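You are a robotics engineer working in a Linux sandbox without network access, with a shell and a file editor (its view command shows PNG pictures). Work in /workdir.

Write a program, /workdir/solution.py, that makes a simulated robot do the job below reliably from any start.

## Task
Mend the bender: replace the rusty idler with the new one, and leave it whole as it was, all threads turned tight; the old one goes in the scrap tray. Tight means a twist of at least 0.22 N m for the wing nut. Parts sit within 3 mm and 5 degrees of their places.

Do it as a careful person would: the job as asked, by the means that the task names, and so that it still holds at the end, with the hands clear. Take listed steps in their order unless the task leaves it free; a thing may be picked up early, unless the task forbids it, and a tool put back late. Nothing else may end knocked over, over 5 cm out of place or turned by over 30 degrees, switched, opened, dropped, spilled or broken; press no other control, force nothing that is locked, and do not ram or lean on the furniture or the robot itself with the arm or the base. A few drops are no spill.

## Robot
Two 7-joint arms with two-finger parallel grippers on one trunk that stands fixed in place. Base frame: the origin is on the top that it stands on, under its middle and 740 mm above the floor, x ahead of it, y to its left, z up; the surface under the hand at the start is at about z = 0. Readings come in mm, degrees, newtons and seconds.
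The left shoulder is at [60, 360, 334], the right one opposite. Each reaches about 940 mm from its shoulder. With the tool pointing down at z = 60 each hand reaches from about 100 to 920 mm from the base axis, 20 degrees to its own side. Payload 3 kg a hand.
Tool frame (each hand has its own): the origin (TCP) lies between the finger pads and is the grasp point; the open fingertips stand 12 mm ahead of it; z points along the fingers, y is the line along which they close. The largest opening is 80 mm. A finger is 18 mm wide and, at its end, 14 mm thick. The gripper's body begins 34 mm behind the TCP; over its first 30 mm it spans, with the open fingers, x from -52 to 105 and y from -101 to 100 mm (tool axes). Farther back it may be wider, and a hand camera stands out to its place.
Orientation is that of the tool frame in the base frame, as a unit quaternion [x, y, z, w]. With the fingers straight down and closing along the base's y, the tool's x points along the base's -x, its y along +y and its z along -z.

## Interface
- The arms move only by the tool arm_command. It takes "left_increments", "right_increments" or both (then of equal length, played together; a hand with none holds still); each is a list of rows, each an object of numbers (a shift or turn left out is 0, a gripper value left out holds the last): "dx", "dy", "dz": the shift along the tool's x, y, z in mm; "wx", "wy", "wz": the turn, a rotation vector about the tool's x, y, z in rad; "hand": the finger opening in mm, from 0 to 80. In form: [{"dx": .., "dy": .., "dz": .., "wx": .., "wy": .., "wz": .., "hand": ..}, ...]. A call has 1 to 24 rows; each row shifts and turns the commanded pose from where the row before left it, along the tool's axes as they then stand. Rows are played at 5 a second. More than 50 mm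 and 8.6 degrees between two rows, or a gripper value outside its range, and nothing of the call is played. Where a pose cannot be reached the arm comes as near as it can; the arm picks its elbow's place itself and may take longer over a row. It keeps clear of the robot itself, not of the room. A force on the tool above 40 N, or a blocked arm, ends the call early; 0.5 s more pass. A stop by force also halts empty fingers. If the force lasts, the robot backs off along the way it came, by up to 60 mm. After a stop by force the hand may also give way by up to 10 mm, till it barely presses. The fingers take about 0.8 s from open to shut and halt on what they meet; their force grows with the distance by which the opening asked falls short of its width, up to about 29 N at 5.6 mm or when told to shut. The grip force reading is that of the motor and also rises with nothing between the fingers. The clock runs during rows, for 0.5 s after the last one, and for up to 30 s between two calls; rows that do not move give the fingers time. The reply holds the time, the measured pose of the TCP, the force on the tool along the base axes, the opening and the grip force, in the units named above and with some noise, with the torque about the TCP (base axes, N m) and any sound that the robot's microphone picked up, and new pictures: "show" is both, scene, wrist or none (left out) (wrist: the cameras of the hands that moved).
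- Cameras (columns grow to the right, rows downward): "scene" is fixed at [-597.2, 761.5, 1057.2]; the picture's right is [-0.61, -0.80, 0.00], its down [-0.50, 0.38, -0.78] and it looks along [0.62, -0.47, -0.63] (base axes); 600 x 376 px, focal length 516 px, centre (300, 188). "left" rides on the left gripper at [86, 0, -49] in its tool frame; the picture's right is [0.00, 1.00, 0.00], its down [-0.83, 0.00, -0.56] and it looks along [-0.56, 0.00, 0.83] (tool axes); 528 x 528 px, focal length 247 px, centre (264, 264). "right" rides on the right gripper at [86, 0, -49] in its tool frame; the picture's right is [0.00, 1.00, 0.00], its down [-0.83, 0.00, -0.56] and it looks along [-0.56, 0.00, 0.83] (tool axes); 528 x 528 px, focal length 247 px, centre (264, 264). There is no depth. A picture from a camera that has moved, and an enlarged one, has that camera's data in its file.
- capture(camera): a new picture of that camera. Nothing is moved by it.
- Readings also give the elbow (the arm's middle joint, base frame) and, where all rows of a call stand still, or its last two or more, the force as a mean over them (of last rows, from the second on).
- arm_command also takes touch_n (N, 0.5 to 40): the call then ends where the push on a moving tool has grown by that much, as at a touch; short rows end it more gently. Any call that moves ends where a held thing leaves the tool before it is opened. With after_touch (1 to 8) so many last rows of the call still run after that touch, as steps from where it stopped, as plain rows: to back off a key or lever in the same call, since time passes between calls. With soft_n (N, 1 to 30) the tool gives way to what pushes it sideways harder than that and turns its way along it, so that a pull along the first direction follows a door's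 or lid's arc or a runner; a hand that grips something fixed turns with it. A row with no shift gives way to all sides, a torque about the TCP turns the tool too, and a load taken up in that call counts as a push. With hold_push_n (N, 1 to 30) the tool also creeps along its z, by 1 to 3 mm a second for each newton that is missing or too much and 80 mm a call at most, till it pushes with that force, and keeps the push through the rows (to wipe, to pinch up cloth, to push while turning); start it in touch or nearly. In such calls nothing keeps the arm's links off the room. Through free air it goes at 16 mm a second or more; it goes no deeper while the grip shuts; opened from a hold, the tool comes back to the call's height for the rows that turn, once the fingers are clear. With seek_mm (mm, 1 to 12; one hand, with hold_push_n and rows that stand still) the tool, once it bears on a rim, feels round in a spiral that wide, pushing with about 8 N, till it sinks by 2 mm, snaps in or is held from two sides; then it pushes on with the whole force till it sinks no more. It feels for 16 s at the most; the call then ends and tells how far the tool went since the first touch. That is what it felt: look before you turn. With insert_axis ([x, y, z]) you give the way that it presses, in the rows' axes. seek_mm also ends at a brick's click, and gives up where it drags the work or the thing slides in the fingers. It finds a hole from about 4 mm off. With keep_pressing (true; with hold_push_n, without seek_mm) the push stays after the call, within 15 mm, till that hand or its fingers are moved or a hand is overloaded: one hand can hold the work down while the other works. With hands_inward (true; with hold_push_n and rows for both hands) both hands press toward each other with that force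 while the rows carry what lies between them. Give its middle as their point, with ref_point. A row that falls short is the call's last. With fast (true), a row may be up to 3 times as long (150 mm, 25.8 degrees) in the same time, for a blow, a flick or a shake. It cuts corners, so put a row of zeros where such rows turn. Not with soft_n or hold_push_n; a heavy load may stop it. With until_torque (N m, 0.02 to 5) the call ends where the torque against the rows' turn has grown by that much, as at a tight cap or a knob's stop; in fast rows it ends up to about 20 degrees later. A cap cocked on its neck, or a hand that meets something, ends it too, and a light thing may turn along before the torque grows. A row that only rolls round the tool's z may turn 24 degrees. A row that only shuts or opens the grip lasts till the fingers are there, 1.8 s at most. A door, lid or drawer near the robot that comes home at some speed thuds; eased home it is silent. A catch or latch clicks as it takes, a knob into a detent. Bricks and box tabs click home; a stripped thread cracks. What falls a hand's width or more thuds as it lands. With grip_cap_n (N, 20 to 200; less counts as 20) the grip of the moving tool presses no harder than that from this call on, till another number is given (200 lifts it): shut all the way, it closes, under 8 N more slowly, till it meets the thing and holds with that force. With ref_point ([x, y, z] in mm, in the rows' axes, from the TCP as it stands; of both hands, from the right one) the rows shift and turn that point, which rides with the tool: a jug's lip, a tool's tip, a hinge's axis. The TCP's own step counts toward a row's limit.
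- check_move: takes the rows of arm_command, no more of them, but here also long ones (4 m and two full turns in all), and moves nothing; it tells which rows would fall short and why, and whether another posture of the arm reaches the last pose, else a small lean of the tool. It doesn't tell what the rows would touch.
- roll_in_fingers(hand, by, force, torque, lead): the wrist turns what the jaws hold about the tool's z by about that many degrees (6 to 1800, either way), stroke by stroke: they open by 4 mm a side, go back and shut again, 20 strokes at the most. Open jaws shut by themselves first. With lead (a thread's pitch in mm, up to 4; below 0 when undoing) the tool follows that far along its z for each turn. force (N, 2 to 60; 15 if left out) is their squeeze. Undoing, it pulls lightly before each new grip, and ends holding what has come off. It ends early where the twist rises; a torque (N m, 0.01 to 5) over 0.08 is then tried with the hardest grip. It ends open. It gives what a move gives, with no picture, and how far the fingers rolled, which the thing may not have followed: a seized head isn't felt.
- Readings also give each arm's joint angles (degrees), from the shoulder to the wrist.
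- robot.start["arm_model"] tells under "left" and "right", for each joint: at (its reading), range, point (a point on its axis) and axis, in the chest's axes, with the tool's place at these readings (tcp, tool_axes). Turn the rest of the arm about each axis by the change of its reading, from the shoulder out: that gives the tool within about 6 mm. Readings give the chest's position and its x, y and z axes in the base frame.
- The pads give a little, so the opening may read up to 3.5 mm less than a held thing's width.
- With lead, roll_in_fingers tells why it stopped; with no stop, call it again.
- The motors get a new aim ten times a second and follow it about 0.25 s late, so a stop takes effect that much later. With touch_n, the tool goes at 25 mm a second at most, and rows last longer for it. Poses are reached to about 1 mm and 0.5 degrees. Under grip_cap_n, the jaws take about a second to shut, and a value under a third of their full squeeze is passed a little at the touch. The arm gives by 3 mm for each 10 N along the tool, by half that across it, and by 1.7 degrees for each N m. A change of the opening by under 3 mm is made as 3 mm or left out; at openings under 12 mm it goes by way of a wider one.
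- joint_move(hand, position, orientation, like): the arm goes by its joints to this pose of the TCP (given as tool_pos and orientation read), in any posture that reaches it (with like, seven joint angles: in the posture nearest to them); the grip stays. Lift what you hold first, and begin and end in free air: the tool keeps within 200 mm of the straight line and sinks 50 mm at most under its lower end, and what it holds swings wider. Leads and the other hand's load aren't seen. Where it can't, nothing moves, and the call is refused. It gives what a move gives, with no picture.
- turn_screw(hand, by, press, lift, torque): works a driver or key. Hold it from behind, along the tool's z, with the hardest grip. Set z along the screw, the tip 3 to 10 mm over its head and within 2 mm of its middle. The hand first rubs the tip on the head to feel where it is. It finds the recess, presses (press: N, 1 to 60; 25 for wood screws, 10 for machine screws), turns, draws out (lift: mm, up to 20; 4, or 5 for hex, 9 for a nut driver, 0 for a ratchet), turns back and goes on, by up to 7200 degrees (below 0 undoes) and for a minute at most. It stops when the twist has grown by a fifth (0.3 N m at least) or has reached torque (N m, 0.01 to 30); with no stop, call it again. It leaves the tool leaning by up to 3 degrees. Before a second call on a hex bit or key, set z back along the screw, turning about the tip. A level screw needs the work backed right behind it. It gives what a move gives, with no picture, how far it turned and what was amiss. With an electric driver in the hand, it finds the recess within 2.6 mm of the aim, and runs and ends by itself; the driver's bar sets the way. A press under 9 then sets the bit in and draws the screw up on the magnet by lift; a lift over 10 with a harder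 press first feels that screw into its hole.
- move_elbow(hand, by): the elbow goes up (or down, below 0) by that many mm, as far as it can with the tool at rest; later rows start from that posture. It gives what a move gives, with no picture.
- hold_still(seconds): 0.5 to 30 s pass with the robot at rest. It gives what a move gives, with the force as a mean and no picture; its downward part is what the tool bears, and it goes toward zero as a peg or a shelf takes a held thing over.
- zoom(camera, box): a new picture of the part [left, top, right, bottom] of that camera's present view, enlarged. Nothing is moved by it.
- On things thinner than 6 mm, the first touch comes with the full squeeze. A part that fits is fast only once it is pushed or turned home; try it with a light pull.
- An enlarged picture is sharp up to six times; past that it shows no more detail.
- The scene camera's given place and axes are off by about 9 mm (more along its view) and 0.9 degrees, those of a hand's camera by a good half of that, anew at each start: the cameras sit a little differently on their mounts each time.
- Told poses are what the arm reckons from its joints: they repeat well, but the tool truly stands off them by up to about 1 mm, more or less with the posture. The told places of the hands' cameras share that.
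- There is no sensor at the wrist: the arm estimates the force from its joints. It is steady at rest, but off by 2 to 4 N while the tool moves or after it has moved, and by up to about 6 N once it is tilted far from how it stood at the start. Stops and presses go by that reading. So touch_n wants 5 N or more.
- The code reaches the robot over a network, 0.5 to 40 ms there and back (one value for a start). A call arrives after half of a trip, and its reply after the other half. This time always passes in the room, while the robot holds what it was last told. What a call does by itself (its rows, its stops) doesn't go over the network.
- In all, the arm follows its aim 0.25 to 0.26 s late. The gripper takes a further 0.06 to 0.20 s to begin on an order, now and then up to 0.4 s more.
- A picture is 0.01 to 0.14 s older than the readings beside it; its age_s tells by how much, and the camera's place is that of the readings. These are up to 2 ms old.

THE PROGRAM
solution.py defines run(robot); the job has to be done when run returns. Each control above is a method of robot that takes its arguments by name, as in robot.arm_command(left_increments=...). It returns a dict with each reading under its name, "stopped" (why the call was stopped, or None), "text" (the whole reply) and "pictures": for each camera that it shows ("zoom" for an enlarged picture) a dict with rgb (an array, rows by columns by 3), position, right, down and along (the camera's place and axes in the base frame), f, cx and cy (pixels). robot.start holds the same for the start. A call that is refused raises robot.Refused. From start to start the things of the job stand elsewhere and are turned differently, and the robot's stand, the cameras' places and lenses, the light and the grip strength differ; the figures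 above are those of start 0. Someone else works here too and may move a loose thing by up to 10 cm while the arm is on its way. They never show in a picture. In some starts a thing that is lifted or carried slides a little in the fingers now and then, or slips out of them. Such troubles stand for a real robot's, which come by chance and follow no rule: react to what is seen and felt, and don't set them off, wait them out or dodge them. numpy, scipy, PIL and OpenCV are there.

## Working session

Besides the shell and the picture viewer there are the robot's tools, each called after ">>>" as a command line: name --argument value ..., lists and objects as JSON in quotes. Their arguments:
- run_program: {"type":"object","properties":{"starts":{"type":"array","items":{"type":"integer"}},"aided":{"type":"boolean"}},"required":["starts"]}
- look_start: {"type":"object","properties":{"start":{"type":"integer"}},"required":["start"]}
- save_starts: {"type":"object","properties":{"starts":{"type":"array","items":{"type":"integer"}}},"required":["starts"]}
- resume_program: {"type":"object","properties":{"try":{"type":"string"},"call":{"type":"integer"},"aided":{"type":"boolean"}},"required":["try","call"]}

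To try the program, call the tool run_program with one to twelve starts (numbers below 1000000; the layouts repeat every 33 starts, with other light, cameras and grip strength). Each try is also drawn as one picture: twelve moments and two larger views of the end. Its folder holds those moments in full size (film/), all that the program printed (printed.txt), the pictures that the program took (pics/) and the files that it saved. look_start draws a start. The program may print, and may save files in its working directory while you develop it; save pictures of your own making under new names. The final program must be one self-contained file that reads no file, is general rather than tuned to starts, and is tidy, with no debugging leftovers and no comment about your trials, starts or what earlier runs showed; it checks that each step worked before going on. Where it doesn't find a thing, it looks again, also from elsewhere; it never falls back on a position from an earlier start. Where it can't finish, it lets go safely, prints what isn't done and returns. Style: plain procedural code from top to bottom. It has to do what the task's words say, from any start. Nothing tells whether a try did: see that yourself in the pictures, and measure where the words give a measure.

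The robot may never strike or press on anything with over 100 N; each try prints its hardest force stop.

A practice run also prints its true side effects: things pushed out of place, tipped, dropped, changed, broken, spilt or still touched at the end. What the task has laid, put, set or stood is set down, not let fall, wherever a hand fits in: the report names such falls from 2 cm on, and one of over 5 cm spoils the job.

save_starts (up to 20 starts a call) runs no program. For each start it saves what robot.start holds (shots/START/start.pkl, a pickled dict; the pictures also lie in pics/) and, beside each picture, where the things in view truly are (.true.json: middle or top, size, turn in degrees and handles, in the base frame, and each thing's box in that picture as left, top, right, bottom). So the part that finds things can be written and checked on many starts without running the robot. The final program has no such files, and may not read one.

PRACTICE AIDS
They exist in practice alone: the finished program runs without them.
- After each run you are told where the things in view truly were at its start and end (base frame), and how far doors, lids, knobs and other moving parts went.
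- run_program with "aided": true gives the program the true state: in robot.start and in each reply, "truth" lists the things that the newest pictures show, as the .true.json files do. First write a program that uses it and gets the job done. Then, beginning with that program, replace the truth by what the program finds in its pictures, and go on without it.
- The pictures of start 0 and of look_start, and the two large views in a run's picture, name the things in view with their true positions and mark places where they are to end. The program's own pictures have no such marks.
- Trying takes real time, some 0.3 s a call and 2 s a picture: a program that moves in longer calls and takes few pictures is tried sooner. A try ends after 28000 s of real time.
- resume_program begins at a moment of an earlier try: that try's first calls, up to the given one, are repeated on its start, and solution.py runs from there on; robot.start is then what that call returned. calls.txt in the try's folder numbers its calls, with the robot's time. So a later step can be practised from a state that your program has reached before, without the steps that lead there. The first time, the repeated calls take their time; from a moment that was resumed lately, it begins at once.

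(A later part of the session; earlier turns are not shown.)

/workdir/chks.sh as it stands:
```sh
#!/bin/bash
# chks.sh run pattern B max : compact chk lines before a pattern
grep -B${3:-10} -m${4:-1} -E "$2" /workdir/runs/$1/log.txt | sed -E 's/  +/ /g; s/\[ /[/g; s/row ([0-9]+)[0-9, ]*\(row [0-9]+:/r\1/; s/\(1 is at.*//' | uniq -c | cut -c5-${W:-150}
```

```bash
cd /workdir; cat src/40_handle.py
```

```text
# ---------------------------------------------------------------- choosing grips and spots

def bearing(hand, spot):
    """Direction of a spot from a hand's shoulder."""
    return np.degrees(np.arctan2(*(spot[:2] - SHOULDERS[hand])[::-1]))


def easy_yaw(hand, spot):
    """The yaw at which the last joint stands in the middle of its range."""
    return bearing(hand, spot) + (45 if hand == "right" else -45)


def arm_span(hand, pose):
    """Distance from the shoulder to the wrist."""
    return np.linalg.norm(pose[:3] - 217 * tool_axes(pose)[:, 2] - np.r_[SHOULDERS[hand], 334])


def grips_for(name, hand, tilts, changes=({},)):
    """Grips on an upright part: its hold, with each of the changes to it, at each tilt and turn of the hand."""
    holds = [{"name": name, "hand": hand, "short": 0, "aside": 0, **HOLDS[kind_of(name)], **change} for change in changes]
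    return [dict(hold, tilt=tilt, turn=turn) for hold in holds for tilt in tilts for turn in hold["turns"]]


def pose_at(grip, place, yaw):
    """The pose of a grip on its part at a place."""
    origin, axes = frame_of(grip["name"], place)
    pose = np.r_[origin + grip["height"] * axes[:, 2], yaw, grip["tilt"] + place[5]]
    return shifted(pose, *turned([grip["short"] * np.sign(grip["tilt"]), grip["aside"]], yaw))


def has_failed(pose, within=10):
    """Whether a pose like this one, with its yaw within so many degrees, has given trouble in this step."""
    return any(np.all(np.abs(pose - other) < [20, 20, 20, within, 3]) for other in state["failed poses"])


def is_open(hand, pose, heights, points, lift):
    """Whether the hand has room at a pose and on its way out, and the pose has not given trouble before."""
    way = [pose, *backed_off(pose, lift)]
    return not has_failed(pose) and all(300 < arm_span(hand, stop) < 802 for stop in way) and clearance(heights, points, way) > 0


def poses_at(grip, place, heights):
    """Poses of a grip on its part at a place that clear all else, the easiest first."""
    middle = easy_yaw(grip["hand"], place)
    if grip["turn"] is None:
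        yaws = middle + np.arange(-150, 151, 3)
    else:
        period = 180 if kind_of(grip["name"]) == "nut" else 360
        yaws = middle + wrap(place[3] + grip["turn"] - middle, period) + period * np.array([-1, 0, 1])
    points = hand_points(grip["opening"])
    rated = []
    for yaw in yaws[np.abs(yaws - middle) <= 150]:
        pose = pose_at(grip, place, yaw)
        if is_open(grip["hand"], pose, heights[0], points, grip["lift"]):
            roomy = [clearance(wider, points, [pose]) > 0 for wider in heights[1:]]
            rated.append((abs(yaw - middle) - 60 * sum(roomy) + 3 * max(325 - arm_span(grip["hand"], pose), 0), pose))
    return [pose for _, pose in sorted(rated, key=lambda pair: pair[0])]


def height_maps(name):
    return [height_map(without=[name], margin=margin, arm_bases=100 if margin == 2 else 103) for margin in (2, 6, 14)]


def in_reach(hand, pose, lift):
    raised, hover = backed_off(pose, lift)
    return bool(way_to(hand, hover, then=[raised, pose]))


def free_spots(name):
    """Places on the bare bench for a part, the handiest for the right arm first."""
    taken, tight = (np.maximum(height_map(without=[name], margin=margin, kept=True), state["room"] < margin / 2) > 0
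                    for margin in (12, 28))
    cramped = height_map(without=[name], margin=116) > 50
    yaws = {"plate": (0, 90, 180, 270), "crank": (0, 45, 90, -45)}.get(kind_of(name), (0,))
    rated = []
    for yaw in yaws:
        origin = standing(name, 0, 0, 0, yaw)
        footprint = placed(body_points(kind_of(name)), origin)
        for x, y in product(range(150, 511, 15), range(-510, 451, 15)):
            spot = shifted(origin, x, y)
            reach, finger_room = np.linalg.norm(spot[:2] - SHOULDERS["right"]), height_at(state["room"], spot)
            if 305 < reach < 760 and finger_room > 30 and y > state["bench side"] + 85 and not height_at(taken, spot[:3] + footprint).any():
                crowding = sum(max(130 - np.linalg.norm(spot[:2] - place[:2]), 0)
                               for other, place in [*places.items(), *state["kept"].items()] if other != name and place[2] < 5)
                awkward = reach > 720 or finger_room < 48 or height_at(tight, spot[:3] + footprint).any()
                rated.append((np.linalg.norm(spot[:2] - places["bender"][:2] - [130, -150]) + 2 * max(340 - reach, 0)
                              + crowding + 150 * height_at(cramped, spot) + 1000 * awkward, spot))
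    return [spot for _, spot in sorted(rated, key=lambda pair: pair[0])]


def put_poses(grip, targets, heights):
    """Pairs of a target and a pose for it; a nut may face any way there."""
    any_way = kind_of(grip["name"]) == "nut"
    for target in targets:
        for pose in poses_at(dict(grip, turn=None if any_way else grip["turn"], aside=0), target, heights)[:2]:
            yield (np.r_[target[:3], pose[3] - grip["turn"], 0, 0] if any_way else target), pose


def choose_grip(name, targets, grips):
    """The first of the grips that serves both where the part is and at one of the targets, the roomy ones first."""
    heights = height_maps(name)
    for tight, grip in product((False, True), grips):
        sources = poses_at(grip, places[name], heights if tight else heights[1:])
        pose = next((pose for pose in sources[:12] if in_reach(grip["hand"], pose, grip["lift"])), None)
        if pose is None:
            continue
        goals = islice(put_poses(grip, targets, heights), 6)
        if not targets or any(in_reach(grip["hand"], goal, grip["lift"]) for _, goal in goals):
            return dict(grip, pose=pose)
    return None


# ---------------------------------------------------------------- taking and putting

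def descend(hand, pose, force=8, mm=3):
    """Go gently down to a pose; returns how far above it the hand came to bear on something."""
    for _ in range(3):
        if not guarded(hand, pose, mm=mm, touch_n=force):
            break
        lowest = here(hand)[2]
        guarded(hand, shifted(here(hand), z=-1.5), mm=1)
        if here(hand)[2] > lowest - 0.7:
            break
    return here(hand)[2] - pose[2]


def guarded(hand, *way, **options):
    """A move with a part in the fingers: the part has to be there afterwards."""
    stopped = move(hand, *way, **options)
    check_held()
    return stopped


def check_held():
    """Make sure that the held part is in the fingers as it was taken."""
    grip = state["held"]
    if grip and abs(reading(grip["hand"], "width") - grip["width"]) > 3:
        width = shut(grip["hand"])
        state["held"] = dict(grip, width=width) if width > 3 else None
        state["astray"].add(grip["name"])
        state["failed poses"].clear()
        state["ruled out"].clear()
        places[grip["name"]] = np.r_[here(grip["hand"])[:2], 0, places[grip["name"]][3:]]
        raise Setback(f"the {grip['name']} slipped {'in' if state['held'] else 'out of'} the fingers")


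def approach(hand, pose, lift):
    """Go to the spot from which a pose is reached; a pose that gives trouble on the way is not tried again."""
    raised, hover = backed_off(pose, lift)
    state["failed poses"].append(pose)
    arrived = travel(hand, hover, then=[raised, pose])
    state["failed poses"].pop()
    return arrived


def reach_down(hand, pose, lift):
    state["failed poses"].append(pose)
    follow(hand, [shifted(pose, z=lift)])
    if move(hand, shifted(pose, z=10), touch_n=12) or move(hand, pose, touch_n=12):
        raise Setback("the fingers met something on the way down")
    follow(hand, [pose])
    state["failed poses"].pop()


def take(grip):
    """Close the fingers on a part, after a last look at it if it stands loose."""
    name, hand, pose = grip["name"], grip["hand"], grip["pose"]
    if not approach(hand, pose, grip["lift"]):
        raise Setback(f"no way leads to the {name}")
    spread(hand, grip["opening"])
    if not is_seated(name) and is_upright(name):
        offset = pose[:2] - places[name][:2]
        turn = look_again(hand, name)[3]
        pose = np.r_[places[name][:2] + turned(offset, turn), pose[2], pose[3] + turn, pose[4]]
    reach_down(hand, pose, grip["lift"])
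    width = shut(hand)
    if width < 3 or abs(width - (grip["width"] or width)) > 2:
        miss(name, f"the fingers did not close on the {name}")
    load = load_points(name, places[name], shifted(pose, *turned([0, -grip["aside"]], pose[3])))
    state["held"] = dict(grip, width=width, load=load)
    state["parked"].discard(name)
    rep(hand, 'took ' + name)


def lift_out():
    grip = state["held"]
    hand = grip["hand"]
    raised, _ = backed_off(here(hand), grip["lift"])
    if guarded(hand, shifted(here(hand), z=14), mm=2) or guarded(hand, raised, mm=8):
        raise Setback(f"the {grip['name']} does not come free")
    rep(hand, ' lifted')


def carry_to(goals):
    """Carry the held part to just above the first of the (place, pose) pairs that a way leads to."""
    grip = state["held"]
    untwist()
    for place, pose in islice(goals, 12):
        if approach(grip["hand"], pose, grip["lift"]):
            return place, pose
    raise Setback(f"no way leads to a place for the {grip['name']}")


def goals_for(targets):
    return put_poses(state["held"], targets, height_maps(state["held"]["name"]))


def let_go(place):
    grip = state["held"]
    places[grip["name"]], state["held"] = place, None
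    play(grip["hand"], [{"hand": grip["opening"]}])
    follow(grip["hand"], backed_off(here(grip["hand"]), grip["lift"]))


def set_down(goals):
    """Stand the held part on the bench or in the tray, at one of the (place, pose) pairs."""
    hand, name = state["held"]["hand"], state["held"]["name"]
    place, pose = carry_to(goals)
    guarded(hand, shifted(pose, z=min(here(hand)[2] - pose[2], 18)), touch_n=12)
    gap = descend(hand, shifted(pose, z=-8), force=6, mm=1.5) - 8
    rep(hand, 'set %s gap %.1f' % (name, gap))
    if gap > 18:
        state["failed poses"].append(pose)
        raise Setback(f"something lies under the {name}")
    state["parked"].add(name)
    let_go(np.r_[place[:2] + here(hand)[:2] - pose[:2], place[2:]])


def seek(hand, push=10, radius=4):
    """Feel round for the pin under the held part."""
    down = tool_frame(hand)[1].T @ [0, 0, -1]
    play(hand, [{}] * 4, hold_push_n=push, seek_mm=radius, insert_axis=down.tolist())
    rep(hand, ' seek')
    check_held()


def wiggle(hand, swing):
    """Turn the held part to and fro, ever wider, until it sinks."""
    start = here(hand)
    for yaw in np.array([0.3, -0.3, 0.6, -0.6, 1, -1, 0]) * swing:
        for pose in subdivide(here(hand), [np.r_[here(hand)[:3], start[3] + yaw, start[4]]], 1, 8):
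            guarded(hand, np.r_[here(hand)[:3], pose[3:]], degrees=min(swing / 3, 3))
            if here(hand)[2] < start[2] - 1.2:
                return


def slide_on(seat):
    """Lower the held part over its pins to its seat; where it hangs, feel for them and wiggle it."""
    hand, kind = state["held"]["hand"], kind_of(state["held"]["name"])
    _, pose = carry_to(goals_for([seat]))
    swings = {"plate": [3, 6, 12], "crank": [12, 25, 48]}.get(kind, [])
    for attempt in range(7):
        gap = descend(hand, np.r_[here(hand)[:2] if attempt else pose[:2], pose[2] - 4, here(hand)[3:]]) - 4
        rep(hand, 'slide %s gap %.1f' % (kind, gap))
        if gap < SEATED_GAPS[kind]:
            return
        if attempt % 2 == 0 and swings:
            wiggle(hand, swings.pop(0))
            rep(hand, ' wiggled')
        else:
            seek(hand)
    raise Setback(f"the {state['held']['name']} does not go onto its seat")


def press_home():
    """Push the held cap down until it snaps."""
    for _ in range(12):
        guarded("right", shifted(here("right"), z=-2), mm=1)
        rep('right', ' press')
        if "snap" in state["reply"]["text"]:
            return
        if state["reply"]["stopped"] or reading("right", "wrist_force")[2] > 38:
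            break
    raise Setback("the cap does not snap on")


def loose_poses(name):
    """Poses that pinch a part in any attitude, each with the tilt at which to put it down.

    First come those that leave it so nearly upright that it settles on its foot; the others leave it on its side.
    """
    kind, (origin, axes) = kind_of(name), frame_of(name, places[name])
    pointer = axes[:, 2] if abs(axes[2, 2]) < 0.9 else axes[:, 0]
    ends = np.arange(-30, 56, 5)
    ups = np.array([tool_axes([0, 0, 0, 0, end])[2] for end in ends])
    rated = []
    for (rank, point), turn in product(enumerate(PINCH_POINTS[kind]), range(0, 360, 15)):
        spot = origin + axes @ point
        off_easy = wrap(np.degrees(np.arctan2(pointer[1], pointer[0])) + turn - easy_yaw("right", spot))
        for tilt in range(-35, 56, 15 if turn % 90 else 5) if abs(off_easy) < 150 else ():
            pose = np.r_[spot, easy_yaw("right", spot) + off_easy, tilt]
            rises = np.clip(ups @ (axes[:, 2] @ tool_axes(pose)), -1, 1)
            slopes = np.degrees(np.arccos(np.abs(rises) if kind == "idler" else rises))
            costs = np.where(slopes < SETTLES[kind], slopes, 60 + np.abs(slopes - 90) / 2) + 0.05 * np.abs(ends - tilt)
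            cost = max(costs.min(), 12) + 0.1 * abs(tilt - 10) + 0.03 * abs(off_easy) + 8 * rank + 30 * bool(turn % 90)
            rated.append((cost, pose, ends[costs.argmin()]))
    return [entry[1:] for entry in sorted(rated, key=lambda entry: entry[0])]


def loose_grips(name):
    """Grips on a part in any attitude for which the hand has room."""
    heights = height_map(without=[name], margin=2)
    for pinch, end in loose_poses(name):
        for spare, raised in product((16, 8), (0, 3, 6)):
            pose = shifted(pinch, z=raised)
            x, y, z = load_points(name, places[name], pose).T
            opening = min(2 * np.abs(y[(np.abs(x) < 13) & (z < 8)]).max(initial=0) + spare, 81)
            fits = spare < opening <= 80 and z[np.abs(x) < 55].min() > -36
            if fits and is_open("right", pose, heights, hand_points(opening), 30):
                yield dict(name=name, hand="right", pose=pose, opening=opening, width=None, height=0, aside=0, lift=30, end=end)
                break


def loose_goals(tilt):
    """Roomy spots on the bare bench, with their poses at a tilt, for the held part however it is held."""
    grip = state["held"]
    name, hand, points = grip["name"], grip["hand"], np.vstack([hand_points(grip["opening"]), grip["load"]])
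    spots = free_spots(name)
    for margin in (50, 16, 6):
        heights = np.maximum(height_map(without=[name], margin=margin, kept=True), CLUTTER_HEIGHT * (state["room"] < margin))
        for spot, turn in product(spots[::len(spots) // 60 + 1], (0, -50, 50, -100)):
            pose = np.r_[spot[:3], easy_yaw(hand, spot) + turn, tilt]
            pose[2] = 1 - (points @ tool_axes(pose)[2]).min()
            if np.linalg.norm(spot[:2] - places[name][:2]) > 40 and is_open(hand, pose, heights, points, 16):
                yield spot, pose


def stand_up(name):
    """Take a part that has fallen over, tilt it towards its foot as far as the hand can, and put it down."""
    grip = next((grip for grip in islice(loose_grips(name), 30) if in_reach("right", grip["pose"], grip["lift"])), None)
    if not grip:
        miss(name, f"no grip reaches the fallen {name}")
    log('upend', name, grip["pose"], 'end', grip["end"], 'opening %.0f' % grip["opening"])
    take(grip)
    lift_out()
    state["astray"].add(name)
    set_down(loose_goals(grip["end"]))


# ---------------------------------------------------------------- the wing nuts

def nut_grip(name, tilt):
    return grips_for(name, "right", [tilt])[0]


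def clear_yaws(name):
    """Stretches of yaw (tilt, low, high) in which the hand clears everything at a nut, the best first.

    A tilted hand may have its camera turned away from the shoulder; the wrist manages that best wound clockwise.
    """
    seat, heights, points = seats[name], height_map(without=[name], margin=2), hand_points(HOLDS["nut"]["opening"])
    stretches = []
    for tilt, least, most in ((0, -140, 140), (16, -140, 140), (32, -224, 110)):
        yaws = easy_yaw("right", seat) + np.arange(least, most + 1, 2)
        poses = [pose_at(nut_grip(name, tilt), seat, yaw) for yaw in yaws]
        clear = [clearance(heights, points, [pose]) > 0 and arm_span("right", pose) > 315 for pose in poses]
        edges = np.flatnonzero(np.diff(np.r_[0, clear, 0])).reshape(-1, 2)
        spans = [yaws[first:last] for first, last in edges if last - first > 25]
        found = [(tilt, max(span[0], span.mean() - 84), min(span[-1], span.mean() + 84)) for span in spans]
        stretches += sorted(found, key=lambda stretch: stretch[1] - stretch[2])
    return stretches


def come_to_nut(grip, place, swing):
    """Bring the hand above a nut's place, at the high end of its swing; returns the pose there, or None.

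    A steeply tilted hand has its wrist nearly straight; with the elbow leaning out it does not flip over.
    """
    pose = pose_at(grip, place, swing[2] - 6)
    untwist()
    if has_failed(pose, 3) or not approach("right", pose, grip["lift"]):
        return None
    if swing[0] > 20:
        swing_elbow(ELBOW_SWIVEL)
    return pose


def narrow_swing(name, yaw):
    """Give up an end of the hand's swing at a nut if the hand has just fallen short of it."""
    swing, short = state["swing"][name], yaw - here("right")[3]
    if abs(short) > 3:
        swing[2 if short > 0 else 1] -= np.sign(short) * min(abs(short) + 2, swing[2] - swing[1] - 46)


def stroke_to(name, yaw, **options):
    """Turn the held nut to a yaw of the hand, following its thread."""
    start, nut, swing = here("right"), places[name], state["swing"][name]
    rise = (yaw - start[3]) / 360 * THREAD_PITCH
    stopped = move("right", np.r_[start[:2], start[2] + rise, yaw, swing[0]], **options)
    reached = here("right")[3]
    nut[2:4] += (reached - start[3]) * np.array([THREAD_PITCH / 360, 1])
    if not stopped:
        narrow_swing(name, yaw)
    rep('right', 'stroke %.0f %.1f' % (reached - start[3], nut[2]))
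    return stopped


def next_hold(wings, start, end):
    """The yaw nearest to `start` at which the fingers can take the hub between the wings, or the wing tips."""
    for yaw in np.linspace(start, end, int(abs(end - start)) + 1)[:-10]:
        if not 20 < abs(wrap(wings - yaw, 180)) < 80:
            return yaw
    return start


def grasp_nut(name, start, end):
    """Swing the open hand back for a stroke from yaw `start` to `end`, and shut it. True if it has the hub.

    The width tells how the wings stand: pads that shut beside the hub push them to within 21 degrees.
    """
    nut, tilt = places[name], state["swing"][name][0]
    pose = pose_at(nut_grip(name, tilt), nut, next_hold(nut[3], start, end))
    pace = dict(degrees=7) if tilt > 20 else dict(degrees=12 if tilt else 20, fast=True)
    if move("right", shifted((here("right") + pose) / 2, z=2), pose, **pace):
        raise Setback(f"the hand met something at the {name}")
    narrow_swing(name, pose[3])
    pose[3] = here("right")[3]
    if np.abs(here("right") - pose).max() > 1:
        move("right", pose)
    width = shut("right")
    if width < 12:
        miss(name, f"the {name} is not between the fingers")
    slant = wrap(nut[3] - here("right")[3], 180)
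    expected = (0, 21) if width < 18 else (70, 90) if width > 35 else (21, 70)
    nut[2:4] += (np.copysign(np.clip(abs(slant), *expected), slant) - slant) * np.array([THREAD_PITCH / 360, 1])
    rep('right', '  grasp %.0f' % slant)
    return width < 18


def comes_off():
    """Pull lightly at the held nut: a free one follows, one on its thread does not."""
    start = here("right")
    move("right", shifted(start, z=4), mm=2)
    free = here("right")[2] - start[2] > 2.2 and reading("right", "width") > 12
    rep('right', '  pull %.1f' % (here("right")[2] - start[2]))
    if not free:
        move("right", shifted(here("right"), z=-4), mm=2)
    return free


def reach_nut(name):
    """Bring the open hand down round a nut on its stud, leaning as little as leaves it room to swing."""
    for (tilt, low, high), less in product(clear_yaws(name), (0, 6, 12)):
        grip, swing = nut_grip(name, tilt), [tilt, low, high - less]
        pose = come_to_nut(grip, places[name], swing)
        if pose is not None:
            state["swing"][name] = swing
            log('range', np.array(swing))
            spread("right", grip["opening"])
            reach_down("right", pose, grip["lift"])
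            return
    raise Setback(f"the hand has no room to turn the {name}")


def unscrew(name):
    """Undo a wing nut stroke by stroke, until it is free in the fingers."""
    reach_nut(name)
    swing, nut, seat = state["swing"][name], places[name], seats[name]
    for _ in range(90):
        by_hub = grasp_nut(name, swing[1], swing[2])
        stroke_to(name, swing[2])
        if by_hub and nut[2] > seat[2] + 6 and comes_off():
            grip, yaw = nut_grip(name, swing[0]), here("right")[3]
            state["held"] = dict(grip, turn=wrap(yaw - nut[3], 180), load=load_points(name, nut, pose_at(grip, nut, yaw)))
            return
        spread("right", HOLDS["nut"]["opening"])
        if nut[2] > seat[2] + 11:
            break
    raise Setback(f"the {name} does not come off")


def start_thread(name):
    """Set the held nut on its stud and turn it until the thread has caught it."""
    (tilt, low, _), tip, turn = state["swing"][name], shifted(seats[name], z=8), state["held"]["turn"]
    pose = come_to_nut(state["held"], tip, state["swing"][name])
    if pose is None:
        raise Setback(f"no way leads to the stud of the {name}")
    for attempt in range(4):
        gap = descend("right", np.r_[here("right")[:2] if attempt else pose[:2], pose[2] - 4, pose[3:]], force=6, mm=1.5) - 4
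        rep('right', 'nut on gap %.1f' % gap)
        if attempt:
            seek("right", push=8, radius=3)
        start = here("right")
        guarded("right", np.r_[start[:2], start[2] - 0.5, max(low, start[3] - 120), tilt])
        rep('right', ' turned')
        guarded("right", shifted(here("right"), z=1.5))
        if not comes_off():
            stroke = here("right")[3] - start[3]
            places[name] = np.r_[tip[:2], tip[2] - 0.5 + stroke / 360 * THREAD_PITCH, here("right")[3] - turn, 0, 0]
            state["held"] = None
            return
        guarded("right", np.r_[here("right")[:2], pose[2] + 6, pose[3:]])
    raise Setback(f"the {name} does not catch its thread")


def tighten(name):
    """Run a nut down its thread and twist it home; the twist is read as the drop in torque on letting go."""
    swing, nut, seat, hold = state["swing"][name], places[name], seats[name], HOLDS["nut"]
    wanted = 0.4
    for _ in range(90):
        spread("right", hold["opening"])
        by_hub = grasp_nut(name, swing[2], swing[1])
        if nut[2] > seat[2] + 1.6 and not stroke_to(name, swing[1], until_torque=0.8):
            continue
        if stroke_to(name, swing[1], degrees=4, until_torque=0.4 if by_hub else 0.25):
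            stroke_to(name, max(here("right")[3] - (8 if by_hub else 3), swing[1]), degrees=2)
        nut[2] = max(nut[2], seat[2])
        loaded = reading("right", "torque")[2]
        play("right", [{"hand": hold["opening"]}])
        twist = loaded - reading("right", "torque")[2]
        log('   twist %.2f' % twist, by_hub)
        if twist > wanted:
            if swing[0] > 20:
                move("right", np.r_[here("right")[:3] + [0, 0, 2], swing[2], swing[0]], degrees=7)
            follow("right", backed_off(here("right"), hold["lift"]))
            return
        if twist > 0.12:
            wanted = max(wanted - 0.04, 0.28)
            nut[3] = here("right")[3] + 25 if by_hub else nut[3]
    raise Setback(f"the {name} does not come tight")
```

```bash
cd /workdir; cat src/50_run.py src/dev.py t_job.py t_drop.py res.sh show.sh
```

```text
# ---------------------------------------------------------------- the job

def pick_up(name, targets, grips):
    """Take a part with one of the grips that also serves at one of the targets; False if there is none."""
    grip = choose_grip(name, targets, grips)
    if grip:
        log('grip', grip['hand'], grip['pose'], [grip[k] for k in ('opening', 'height', 'short', 'aside')])
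        take(grip)
        lift_out()
    return bool(grip)


def handy_spots(name, tilt=0):
    """Free spots from which the right hand can take a part again with room to spare."""
    heights = height_maps(name)[1:]
    grip, spots = grips_for(name, "right", [tilt])[0], free_spots(name)
    return list(islice((spot for spot in spots if any(put_poses(grip, [spot], heights))), 40)) or spots


def keep_room(name):
    """Keep a spot free for a big part, so that the small ones do not take it."""
    for spot in handy_spots(name)[:1]:
        state["kept"][name] = spot


def relay(name, tilt):
    """Move a part that stands awkwardly to a handy spot, by any grip of either hand."""
    spots, changes = handy_spots(name, tilt), [{}, *SPARE_HOLDS[kind_of(name)]]
    tilts = sorted(range(-35, 61 if kind_of(name) == "idler" else 41, 5), key=abs)
    untwist()
    if places[name][1] > 150 and not is_seated(name):
        stand_aside(places[name])
    if not pick_up(name, spots, grips_for(name, "right", tilts, changes)):
        made_way = travel("right", np.array([330, -400, 330, 0, 0]))
        if not (made_way and pick_up(name, spots, grips_for(name, "left", tilts, changes))):
            raise Setback(f"no grip reaches the {name}")
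    set_down(goals_for(spots))
    stand_aside(seats["far nut"])


def fetch(name, targets, tilts=PLAIN_TILTS):
    untwist()
    if not pick_up(name, targets, grips_for(name, "right", tilts)):
        relay(name, tilts[0])
        if not pick_up(name, targets, grips_for(name, "right", tilts)):
            raise Setback(f"no grip reaches the {name}")


def park(name):
    spots = [state["kept"].pop(name)] if name in state["kept"] else []
    spots += handy_spots(name, state["swing"][name][0] if name in state["swing"] else 0)
    if all(np.linalg.norm(places[name][:3] - spot[:3]) > 12 for spot in spots):
        fetch(name, spots)
        set_down(goals_for(spots))


def park_nut(name):
    if is_seated(name):
        unscrew(name)
        lift_out()
        set_down(goals_for(handy_spots(name, state["swing"][name][0])))
    else:
        park(name)


def in_tray(name):
    tray = places["tray"]
    return np.all(np.abs(turned(places[name][:2] - tray[:2], -tray[3])) < [45, 65]) and places[name][2] < 10


def scrap(name):
    tray = places["tray"]
    targets = [standing(name, *tray[:2] + turned([x, y], tray[3]), 4) for x in (15, 26, 0) for y in (20, 40, 0, -20)]
    tilts = (*PLAIN_TILTS, 32)
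    if not in_tray(name):
        fetch(name, targets, tilts)
    elif not pick_up(name, targets, grips_for(name, "right", tilts)):
        return
    set_down(goals_for(targets))
    places["tray"], score = refine([photograph("right")], "tray", tray, 10)
    log('tray', places["tray"] - tray, '%.2f' % score)
    if score < 0.15 or not in_tray(name):
        raise Setback("the tray is not where it was")


def fit(name):
    fetch(name, [seats[name]])
    slide_on(seats[name])
    if name == "cap":
        press_home()
    let_go(seats[name].copy())


def fit_crank(name):
    """Put the crank on its shaft, and turn it to where it pointed before."""
    seat = seats[name]
    if not is_seated(name) or places[name][2] > seat[2]:
        fit(name)
    for _ in range(3):
        guesses = np.array([shifted(seat, yaw=yaw) for yaw in range(-180, 180)])
        scores = match(views_of(places["bender"]), name, guesses, GRAINS[name])
        places[name] = guesses[scores.argmax()]
        log('crank', places[name] - seat, '%.2f' % scores.max())
        if scores.max() < 0.15:
            miss(name, "the crank is not on its shaft")
        if abs(places[name][3] - seat[3]) < 2.5:
            return
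        grip = choose_grip(name, [], grips_for(name, "right", PLAIN_TILTS))
        if not grip:
            break
        take(grip)
        guarded("right", shifted(here("right"), yaw=seat[3] - places[name][3]), degrees=4)
        let_go(seat.copy())
    raise Setback("the crank does not point where it did")


def fit_nut(name):
    if is_seated(name):
        reach_nut(name)
    else:
        fetch(name, [], [state["swing"][name][0]])
        start_thread(name)
    tighten(name)


def free_hands():
    """After a setback: lay a held part on the bench, open the fingers and back away."""
    for _ in range(3):
        try:
            if state["held"]:
                lift_out()
                set_down(loose_goals(here(state["held"]["hand"])[4]))
        except Setback as setback:
            print(setback)
            log('SETBACK freeing', setback)
    grip, state["held"] = state["held"], None
    if grip:
        move(grip["hand"], shifted(here(grip["hand"]), z=5 - here(grip["hand"])[2]), mm=4, touch_n=8)
        places[grip["name"]] = np.r_[here(grip["hand"])[:2], 0, places[grip["name"]][3:]]
    for hand in SHOULDERS:
        if here(hand)[2] < 150:
            spread(hand, float(np.clip(reading(hand, "width") + 12, 52, 72)))
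            move(hand, *backed_off(here(hand), 30), touch_n=20)


def recover(name):
    """After a setback: look the bench over anew, find a part that is loose or has gone astray, and stand it up."""
    stand_aside(seats["far nut"])
    untwist()
    map_bench(overview())
    for _ in range(6):
        if name in state["astray"] or not is_seated(name):
            search(name)
        if is_upright(name):
            return
        stand_up(name)
    raise Setback(f"the {name} does not stay upright")


def persist(step, *names):
    """Do a step of the job, picking up again after setbacks. True once it is done."""
    for attempt in range(10):
        try:
            if attempt and names:
                recover(*names)
            step(*names)
            state["failed poses"].clear()
            state["ruled out"].clear()
            return True
        except (Setback, state["robot"].Refused) as setback:
            print(setback)
            log('SETBACK', setback)
            rep('right')
            free_hands()
    return False


STEPS = [
    ("take off the cap", park, "cap"), ("take off the crank", park, "crank"),
    ("undo the near wing nut", park_nut, "near nut"), ("undo the far wing nut", park_nut, "far nut"),
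    ("take off the top plate", park, "plate"), ("put the rusty idler in the scrap tray", scrap, "rusty idler"),
    ("fit the new idler", fit, "new idler"), ("fit the top plate", fit, "plate"),
    ("tighten the far wing nut", fit_nut, "far nut"), ("tighten the near wing nut", fit_nut, "near nut"),
    ("fit the crank", fit_crank, "crank"), ("press on the cap", fit, "cap"),
]


def begin(robot):
    places.clear()
    seats.clear()
    state.update({"robot": robot, "reply": robot.start, "yaw": {hand: 0 for hand in SHOULDERS}, "held": None,
                  "wood": {}, "mount": {hand: np.zeros(6) for hand in SHOULDERS}, "bench end": 750,
                  "room": np.full(MAP_SIZE, np.inf),
                  "swing": {}, "kept": {}, "parked": set(), "astray": set(), "failed poses": [], "ruled out": []})


def run(robot):
    begin(robot)
    to_do = list(STEPS)
    if persist(survey):
        keep_room("plate")
        while to_do and persist(*to_do[0][1:]):
            del to_do[0]
    persist(overview)
    print("Not done: " + "; ".join(step[0] for step in to_do) if to_do else "The bender is mended.")

# ---- dev
np.set_printoptions(precision=1,suppress=True,linewidth=200)
import json,time as _t
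def log(*a):
    with open('log.txt','a') as f: print(*a,file=f)
def rep(hand,tag=''):
    r=state['reply']
    extra=[l[:110] for l in r['text'].split('\n') if not l.startswith(('time','left','right','chest','head pan','stopped','stops so far','truth'))]
    log(tag,'%.0f'%r['time'],here(hand),'F',*r[hand+'_wrist_force'],'Tz',r[hand+'_torque'][2],'w',r[hand+'_width'],[round(v) for v in r[hand+'_joint angles']],'STOP '+str(r['stopped'])[8:80] if r['stopped'] else '',extra or '')
class Counted:
    def __init__(s,r,n=0): s.r=r;s.n=n;s.start=r.start;s.Refused=r.Refused
    def __getattr__(s,k):
        f=getattr(s.r,k)
        def g(**kw):
            s.n+=1;held=state.get('held');r=None
            if k=='arm_command' and held and DROP and state['tag'] in DROPS and not kw.get('hold_push_n') and state['drops'].get((state['tag'],state['step']),0)<2:
                key=held['hand']+'_increments';rows=kw[key]
                hit=[i for i in range(len(rows)) if RNG.random()<DROP*(0.3 if abs(rows[i].get('dx',0))+abs(rows[i].get('dy',0))+abs(rows[i].get('dz',0))<5 else 1)]
                if hit and 'hand' not in rows[0]:
                    i=hit[0];rows=rows[:i+2];rows[i]=dict(rows[i],hand=held['width']+9);f(**dict(kw,**{key:rows}));s.n+=1
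                    r=f(**{key:[{'hand':0}]});r['stopped']='dropped for practice';k2=(state['tag'],state['step']);state['drops'][k2]=state['drops'].get(k2,0)+1
                    log('DROP',held['name'],r[held['hand']+'_tool_pos'])
            if r is None: r=f(**kw)
            if k=='capture' and r.get('truth'): TRUTH[:]=r['truth']
            if k=='capture':
                h=kw['camera'];q=state['reply']
                with open('truth.jsonl','a') as o: o.write(json.dumps(dict(tag=state.get('tag',''),time=q['time'],truth=r.get('truth'),tcp=q[h+'_tool_pos'],quat=q[h+'_orientation'],width=q[h+'_width'],mount=list(state['mount'][h]),places={k:list(v) for k,v in places.items()}))+'\n')
            return r
        return g
TRUTH=[];RNG=np.random.default_rng()
def true_of(name): return [([round(v) for v in t['centre']],round(t['yaw']),t['tilt']) for t in TRUTH if t['name']==TN[name]]
def dump(i):
    import pickle
    d=dict(i=i,call=state['robot'].n,places=places,seats=seats,state={k:v for k,v in state.items() if k not in('robot',)})
    d['state']['reply']={k:v for k,v in state['reply'].items() if k not in('pictures','truth')}
    d['model']={k:state['robot'].start[k] for k in('arm_model','chest position')}
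    pickle.dump(d,open('state_%02d.pkl'%i,'wb'))
def restore(robot,blob):
    import pickle,base64,zlib
    d=pickle.loads(zlib.decompress(base64.b64decode(blob)))
    state.update(d['state']);places.update(d['places']);seats.update(d['seats']);state['robot']=Counted(robot,d['call'])
    robot.start.update(d['model'])
    return d['i']
def true_place(t):
    c=np.array(t['centre'],float);yaw=t['yaw'];z=t['foot_top_z'][0]
    if t['name']=='top plate': return np.r_[c[:2]+turned([14,0],yaw+90),z,yaw+90,0,0]
    if t['name']=='crank': return np.r_[c[:2]-turned([42.9 if z<5 else 38.5,0],yaw),z,yaw,0,8*(z<5)]
    if t['name'] in('scrap tray','leaflet'): return np.r_[c[:2],0,yaw+90,0,0]
    return np.r_[c[:2],z,yaw,0,0]
TN={'cap':'shaft cap','crank':'crank','plate':'top plate','near nut':'wing nut','far nut':'wing nut','new idler':'idler','rusty idler':'rusty idler'}
def run(robot):
    try: run0(robot)
    except Exception as e:
        import traceback;log(traceback.format_exc());print('CRASH',repr(e)[:100])
def run0(robot):
    if BLOB: first=restore(robot,BLOB)
    else:
        first=0;begin(Counted(robot))
        if not persist(survey): return
        keep_room("plate")
        log('== surveyed',state['reply']['time'],{k:v for k,v in places.items() if k in('crank','new idler','tray','leaflet')},state['bench end'])
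    for i,(text,step,name) in enumerate(STEPS):
        if i<first: continue
        dump(i);t0=_t.process_time();state['tag']=name;state['step']=i;state.setdefault('drops',{})
        if i>=LAST: return
        if not persist(step,name): print('Not done:',text);break
        log('== done',i,text,'cpu %.1f'%(_t.process_time()-t0),'t',state['reply']['time'])
    else: dump(12);print('all done')
    persist(overview)
DROP=0;DROPS=()
DROP=0.02;DROPS=('cap','crank','plate','near nut','far nut','rusty idler','new idler')
#!/bin/bash
# usage: res.sh harness [run step] [last]   -> builds solution.py, prints call to resume at
cd /workdir; python3 - "$@" <<'PY'
import sys,pickle,base64,zlib
h=sys.argv[1];blob=None;last=int(sys.argv[4]) if len(sys.argv)>4 else 99
if len(sys.argv)>3 and sys.argv[2]!='-':
    b=open('runs/%s/state_%02d.pkl'%(sys.argv[2],int(sys.argv[3])),'rb').read();print('resume',sys.argv[2],'call',pickle.loads(b)['call']);blob=base64.b64encode(zlib.compress(b)).decode()
open('t.py','w').write('BLOB=%r\nLAST=%d\n'%(blob,last)+open(h).read())
PY
./mk.sh
#!/bin/bash
# show.sh run pattern B A max
grep -v "  chk \|posture unsafe" /workdir/runs/$1/log.txt | grep -B${3:-4} -A${4:-4} -m${5:-6} -E "${2:-SETBACK}" | sed -E 's/np.float64//g; s/  +/ /g; s/\[ /[/g' | cut -c1-${W:-175}
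```

```bash
cd /workdir; ./show.sh 047_start236 "SETBACK" 6 14 2
```

```text
 grasp -80 658 [120.6 242.1 72.1 -38.9 32.1] F 0.7 -6.3 0.2 Tz 0.04 w 38.5 [54, 34, 28, 122, 46, 19, 73] 
stroke 12 60.4 659 [120.5 242.2 72.1 -26.8 32. ] F 0.3 -4.4 -1.7 Tz -0.11 w 38.5 [54, 34, 26, 118, 38, 28, 69] 
 grasp -12 665 [120.4 242.1 71.5 -94.9 31.7] F 2.2 -4.0 2.1 Tz 0.3 w 16.1 [51, 46, 47, 120, 70, -30, 97] 
stroke 68 60.7 667 [120.1 242. 71.8 -26.5 31.8] F -0.5 -2.2 -0.3 Tz -0.09 w 16.1 [54, 35, 27, 118, 37, 28, 69] 
 pull 4.8 668 [120. 241.8 76.6 -26.6 32. ] F 2.3 -2.9 -1.1 Tz -0.02 w 16.1 [54, 34, 27, 119, 37, 28, 70] 
 lifted 670 [120.3 241.7 96.6 -26.6 31.9] F 1.9 -2.0 -2.5 Tz -0.2 w 16.1 [54, 31, 27, 119, 37, 30, 71] 
SETBACK the far nut slipped out of the fingers
 674 [125.6 220.9 154.7 -16.5 32.1] F 1.7 -2.6 0.5 Tz -0.03 w 0.0 [50, 23, 27, 120, 33, 43, 67] 
 swing 675 [125.4 220.9 154.5 -16.5 32.1] F 1.9 -1.6 -1.1 Tz -0.07 w 0.0 [63, 21, 14, 119, 39, 46, 63] 
 swing 676 [125.9 221.1 154.3 -16.6 32.1] F 0.2 -2.3 -2.3 Tz -0.18 w 0.0 [75, 21, 2, 119, 44, 48, 60] 
 on seat [120.5 242. 61. 122.9 0. 0. ] 0.29
 fit far nut up/free -623.37 sc -0.00
 close 3 [241.4 170. 7.3] 0.20 [235.9 168.9 27.2] -0.00 slope 86
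 fit far nut up/free 0.68 sc 0.20
 close 3 [124.4 247.6 60.3] 0.15 [115.3 263.6 76.6] 0.20 slope 151
 fit far nut up/free 0.77 sc 0.41
 close 3 [75.3 45.2 23.5] 0.14 [47. 16.1 22.6] 0.41 slope 114
search far nut [125.6 220.9 0. 2301.4 0. 0. ] 3 [37.5 11.7 8.8 -9.5 52.1 131.3] TRUE [([120, 242, 72], -56, 0), ([329, -150, 12], 99, 0)]
SETBACK no grip reaches the fallen far nut
 784 [176.8 46.8 220.3 218. 14.7] F -1.0 -4.7 1.4 Tz 0.19 w 80.1 [86, -16, -12, 157, -25, 30, -123] 
 on seat [120.5 242. 61. -57.1 0. 0. ] 0.14
 fit far nut up/free -669.60 sc -0.00
 close 3 [243.1 166.7 8.2] 0.18 [237.1 168.7 27.2] -0.00 slope 88
 fit far nut up/free -2305.12 sc 0.05
 close 3 [166.7 255.1 23.5] 0.16 [170.9 259.5 18.2] 0.05 slope 76
search far nut [37.5 11.7 8.8 -9.5 52.1 131.3] 3 None TRUE [([120, 242, 72], -56, 0), ([329, -150, 12], 99, 0)]
 on seat None 0.00
 fit far nut up/free 0.73 sc 0.44
 close 3 [83.3 33.9 23.5] 0.21 [52.8 10.9 30.1] 0.44 slope 135
search far nut (300, -100) 3 [44.8 9.5 19.2 -89.6 44.4 -173.1] TRUE [([120, 242, 72], -56, 0), ([329, -150, 12], 99, 0)]
SETBACK no grip reaches the fallen far nut
 931 [185.2 37. 220. 216.7 14.7] F 0.7 -2.5 1.1 Tz 0.2 w 80.1 [86, -18, -14, 158, -26, 30, -122] 
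 on seat [120.5 242. 61. -57.1 0. 0. ] 0.13
```

```bash
cd /workdir; ./show.sh 047_start243 "SETBACK" 8 4 2; ./chks.sh 047_start243 "SETBACK" 14 | head -40
```

```text
 grasp -80 276 [119.6 58.7 71.3 185. -0. ] F 2.3 -3.2 -1.5 Tz -0.09 w 38.4 [60, 12, 20, 151, -13, 18, -94] 
stroke 80 60.2 279 [119.1 59.1 71.7 265.4 0.2] F -2.4 -3.3 -0.4 Tz -0.09 w 38.4 [44, 14, 33, 151, -24, 19, -166] 
 grasp 19 282 [119.3 58.5 72.9 165.6 -0.2] F 0.3 -5.4 0.0 Tz -0.21 w 15.6 [60, 12, 19, 151, -12, 18, -75] 
stroke 99 60.5 286 [119.2 58.7 73.2 265.1 0.3] F -0.3 -3.2 3.7 Tz -0.06 w 15.6 [44, 14, 33, 151, -24, 19, -166] 
 pull 3.4 287 [119. 58.8 76.6 265.1 0.2] F 0.2 -1.6 -0.6 Tz -0.07 w 15.6 [44, 13, 34, 151, -23, 19, -167] 
 lifted 289 [119. 58.7 96.8 265.1 0.1] F 0.9 0.4 -0.5 Tz -0.25 w 15.6 [40, 9, 39, 152, -14, 22, -173] 
set near nut gap 0.6 302 [330. -150.1 12.6 83.1 -0. ] F -1.6 -1.7 2.5 Tz -0.12 w 15.6 [39, 17, 0, 163, 7, 0, -50] 
== done 2 undo the near wing nut cpu 2.1 t 304.5
SETBACK the hand has no room to turn the far nut
 304 [329.4 -150.3 106.5 83.1 -0.2] F 1.2 -1.9 -0.7 Tz -0.16 w 51.5 [44, -6, -7, 167, -2, 19, -44] 
locate tray [162. -169. 0. 0.6 0. 0. ] 0.54
SETBACK the hand has no room to turn the far nut
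 319 [329.7 230.3 399.5 0.1 25.1] F 1.0 -2.1 0.1 Tz -0.05 w 79.6 [45, 27, 18, 71, 14, 94, 62] 
SETBACK the hand has no room to turn the far nut
 329 [329.9 230. 400.6 0.1 25.1] F 0.4 -1.7 -1.1 Tz -0.12 w 79.6 [46, 27, 18, 71, 14, 95, 62] 
SETBACK the hand has no room to turn the far nut
  1  pull -0.0 254 [119. 58.1 71.5 264.9 -0.2] F 0.9 -1.5 -13.7 Tz 0.02 w 15.6 [45, 14, 32, 151, -23, 19, -166] 
  1  grasp -80 260 [120.2 58.6 71.1 184.8 -0.3] F 0.9 -4.3 -1.1 Tz -0.18 w 38.4 [58, 12, 21, 151, -13, 18, -94] 
  1 stroke 80 59.6 263 [119.1 59.3 71.4 265.1 -0.1] F -2.3 -0.1 -0.1 Tz 0.04 w 38.4 [43, 14, 34, 150, -24, 19, -166] 
  1  grasp 20 267 [120.3 58.1 71.3 165.1 0.1] F -0.9 -4.2 -1.2 Tz -0.08 w 15.6 [62, 12, 17, 151, -12, 18, -75] 
  1 stroke 100 59.9 270 [119. 59.7 71.8 265.1 0.3] F -2.9 1.4 -2.6 Tz -0.03 w 15.6 [43, 14, 34, 151, -25, 19, -165] 
  1  pull 0.0 271 [119. 59.7 71.8 265. 0.4] F -1.7 7.5 -16.8 Tz 0.02 w 15.6 [43, 14, 34, 151, -25, 19, -165] 
  1  grasp -80 276 [119.6 58.7 71.3 185. -0. ] F 2.3 -3.2 -1.5 Tz -0.09 w 38.4 [60, 12, 20, 151, -13, 18, -94] 
  1 stroke 80 60.2 279 [119.1 59.1 71.7 265.4 0.2] F -2.4 -3.3 -0.4 Tz -0.09 w 38.4 [44, 14, 33, 151, -24, 19, -166] 
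  1  grasp 19 282 [119.3 58.5 72.9 165.6 -0.2] F 0.3 -5.4 0.0 Tz -0.21 w 15.6 [60, 12, 19, 151, -12, 18, -75] 
  1 stroke 99 60.5 286 [119.2 58.7 73.2 265.1 0.3] F -0.3 -3.2 3.7 Tz -0.06 w 15.6 [44, 14, 33, 151, -24, 19, -166] 
  1  pull 3.4 287 [119. 58.8 76.6 265.1 0.2] F 0.2 -1.6 -0.6 Tz -0.07 w 15.6 [44, 13, 34, 151, -23, 19, -167] 
  1  lifted 289 [119. 58.7 96.8 265.1 0.1] F 0.9 0.4 -0.5 Tz -0.25 w 15.6 [40, 9, 39, 152, -14, 22, -173] 
  1 set near nut gap 0.6 302 [330. -150.1 12.6 83.1 -0. ] F -1.6 -1.7 2.5 Tz -0.12 w 15.6 [39, 17, 0, 163, 7, 0, -50] 
  1 == done 2 undo the near wing nut cpu 2.1 t 304.5
  1 SETBACK the hand has no room to turn the far nut
```

```bash
cd /workdir; ./show.sh 047_start246 "SETBACK" 4 8 5
```

```text
 swing 684 [176.7 24.5 95.1 95. 32. ] F 2.0 0.0 -0.9 Tz -0.04 w 51.9 [74, 17, 3, 133, -12, 62, -10] 
grip right [136.2 150.1 64. 90. 0. ] [50, 17, 0, 0]
took plate 694 [136.4 150.5 63.8 90.1 0.2] F 1.2 -0.3 0.4 Tz 0.21 w 26.7 [74, 23, 7, 134, -7, 24, -4] 
 lifted 698 [135.9 150.4 129.4 90. 0. ] F 0.3 -1.4 -8.7 Tz -0.12 w 26.7 [72, 13, 9, 134, -4, 33, -6] 
SETBACK the plate slipped out of the fingers
 699 [166.8 122.7 141.9 90.2 0.1] F 0.4 0.1 -1.7 Tz 0.05 w 0.0 [68, 9, 9, 138, -3, 33, -10] 
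 on seat [136.2 150.1 61. -0. 0. 0. ] 0.04
 swing 738 [97.5 82.9 195.3 -10.4 15. ] F 1.7 0.3 -2.4 Tz 0.08 w 79.8 [66, -5, 15, 146, 25, 41, 72] 
 swing 739 [97.5 82.9 195.3 -10.4 15. ] F 1.2 -0.5 -2.8 Tz 0.06 w 79.8 [74, -5, 8, 146, 24, 41, 73] 
 fit plate up/free 0.15 sc 0.34
 close 3 [141.3 75. 22. ] 0.17 [154.7 66.8 38.3] 0.34 slope 59
search plate [166.8 122.7 0. -0. 0. 0. ] 3 [140.2 72.8 7.9 157.8 0.4 -59.2] TRUE [([155, 67, 43], -112, 54)]
upend plate [152.9 67.6 53.4 158.1 5. ] end 55 opening 44
SETBACK the fingers did not close on the plate
 764 [154. 67.3 53.8 157.7 5.2] F 8.7 -3.9 3.4 Tz 0.16 w 0.0 [75, 16, 1, 147, -18, 19, -64] 
 on seat [136.2 150.1 61. -0. 0. 0. ] 0.03
 fit plate up/free -1.78 sc 0.20
 close 3 [122.2 150.1 72. ] 0.00 [152.8 63.7 42.3] 0.20 slope 54
search plate [140.2 72.8 7.9 157.8 0.4 -59.2] 3 None TRUE [([154, 65, 43], -112, 54)]
 swing 818 [160.1 174.6 194.6 212.9 15.3] F 2.3 -2.5 -1.2 Tz 0.21 w 80.0 [72, 7, 9, 134, -24, 31, -112] 
 swing 818 [160.2 174.7 194.5 212.9 15.3] F 3.3 -1.9 -1.6 Tz 0.21 w 80.0 [78, 7, 3, 134, -23, 31, -113] 
 on seat None 0.00
--
 swing 947 [177.1 -89.9 340.3 107.7 15. ] F 2.1 -0.1 -1.8 Tz 0.02 w 80.0 [54, -41, 16, 151, 0, 80, -42] 
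 swing 948 [177.2 -90. 339.5 107.7 15. ] F 3.3 0.1 -2.2 Tz 0.04 w 80.0 [68, -39, 4, 151, -6, 80, -35] 
 on seat None 0.00
search plate (50, -150) 3 None TRUE [([154, 65, 43], -112, 54)]
SETBACK the plate is not to be seen
 952 [97.9 -134.9 290.1 198.1 14.7] F 1.4 -1.3 -2.7 Tz 0.13 w 80.0 [119, -76, -25, 174, -39, 84, -80] 
 swing 964 [330.1 -120.1 399.7 0.2 25.1] F 1.9 -3.0 -0.9 Tz -0.04 w 80.0 [53, -23, -17, 129, 9, 93, 37] 
 swing 965 [330.2 -120.3 399.4 0.2 25.2] F 1.7 -2.8 -1.3 Tz -0.04 w 80.0 [39, -22, -5, 129, 12, 94, 33] 
 swing 980 [138.3 93.3 195.2 94.6 15.2] F 2.4 0.1 -0.3 Tz -0.08 w 80.0 [69, 4, 12, 132, -5, 59, -10] 
 swing 981 [138.3 93.3 195.2 94.7 15.2] F 2.1 0.7 -0.3 Tz -0.07 w 80.0 [83, 4, -2, 132, -4, 59, -11] 
 on seat [136.2 150.1 61. -0. 0. 0. ] 0.02
 fit plate up/free -1.76 sc 0.20
 close 3 [122.2 150.1 72. ] 0.00 [153.4 63.8 41. ] 0.20 slope 54
--
 swing 1132 [178.4 -89.4 340.6 107.6 14.7] F 2.2 -0.2 -2.1 Tz 0.0 w 80.0 [54, -41, 16, 151, 0, 80, -43] 
 swing 1133 [178.1 -90.2 340.5 107.6 14.7] F 1.9 -0.8 -3.3 Tz -0.04 w 80.0 [66, -40, 5, 151, -6, 80, -36] 
 on seat None 0.00
search plate (50, -150) 3 None TRUE [([154, 65, 43], -112, 54)]
SETBACK the plate is not to be seen
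 1138 [97. -135.4 290.9 197.9 14.7] F 1.1 -0.7 -1.6 Tz 0.05 w 80.0 [120, -76, -25, 174, -39, 84, -79] 
 swing 1150 [330.2 -120.9 400.1 -0.1 25. ] F 2.1 -1.3 -0.2 Tz 0.12 w 80.0 [54, -23, -18, 129, 8, 93, 38] 
 swing 1151 [330.2 -121. 400.2 -0.1 25.1] F 1.7 -1.2 0.1 Tz 0.12 w 80.0 [37, -22, -3, 129, 13, 94, 33] 
 swing 1165 [138.8 93.4 194.5 94.8 15.1] F 1.5 0.6 -3.2 Tz 0.03 w 80.0 [67, 4, 14, 132, -5, 59, -10] 
 swing 1166 [138.9 93.4 194.6 94.8 15.1] F 1.5 -0.3 -3.0 Tz -0.04 w 80.0 [81, 4, 0, 132, -4, 59, -11] 
 on seat [136.2 150.1 61. -0. 0. 0. ] 0.03
 fit plate up/free -1.78 sc 0.23
 close 3 [122.2 150.1 72. ] 0.00 [102.6 -51.9 86. ] 0.23 slope 42
--
 swing 1318 [177.6 -88.8 340.4 107.9 15.1] F 1.3 -0.3 -2.5 Tz 0.06 w 80.0 [54, -41, 16, 151, 0, 80, -42] 
 swing 1319 [177.8 -88.9 340.4 107.9 15.1] F 1.5 -0.5 -2.0 Tz 0.12 w 80.0 [67, -39, 4, 151, -7, 80, -36] 
 on seat None 0.00
search plate (50, -150) 3 None TRUE [([154, 65, 43], -112, 54)]
SETBACK the plate is not to be seen
 1323 [97.4 -135.5 289.7 198.1 15. ] F 1.4 -2.8 -3.0 Tz 0.29 w 80.0 [121, -77, -26, 174, -40, 85, -78] 
 swing 1335 [330.2 -120.5 399.7 -0.1 24.8] F 2.0 0.6 -0.4 Tz 0.08 w 80.0 [56, -23, -19, 129, 8, 93, 38] 
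 swing 1336 [330.2 -120.5 399.8 0.1 25. ] F 2.2 0.7 -0.5 Tz 0.04 w 80.0 [38, -22, -4, 129, 12, 94, 33] 
 swing 1352 [138.5 93. 194.6 94.5 15. ] F 1.5 -0.6 -1.9 Tz 0.08 w 80.0 [68, 4, 13, 132, -5, 58, -10] 
 swing 1353 [138.2 93. 194.5 94.7 14.9] F 1.8 -0.3 -1.7 Tz 0.06 w 80.0 [80, 4, 2, 132, -4, 58, -11] 
 on seat [136.2 150.1 61. -0. 0. 0. ] 0.02
 fit plate up/free -4.76 sc 0.14
 close 3 [122.2 150.1 72. ] 0.00 [129.4 7.4 46.9] 0.14 slope 55
```

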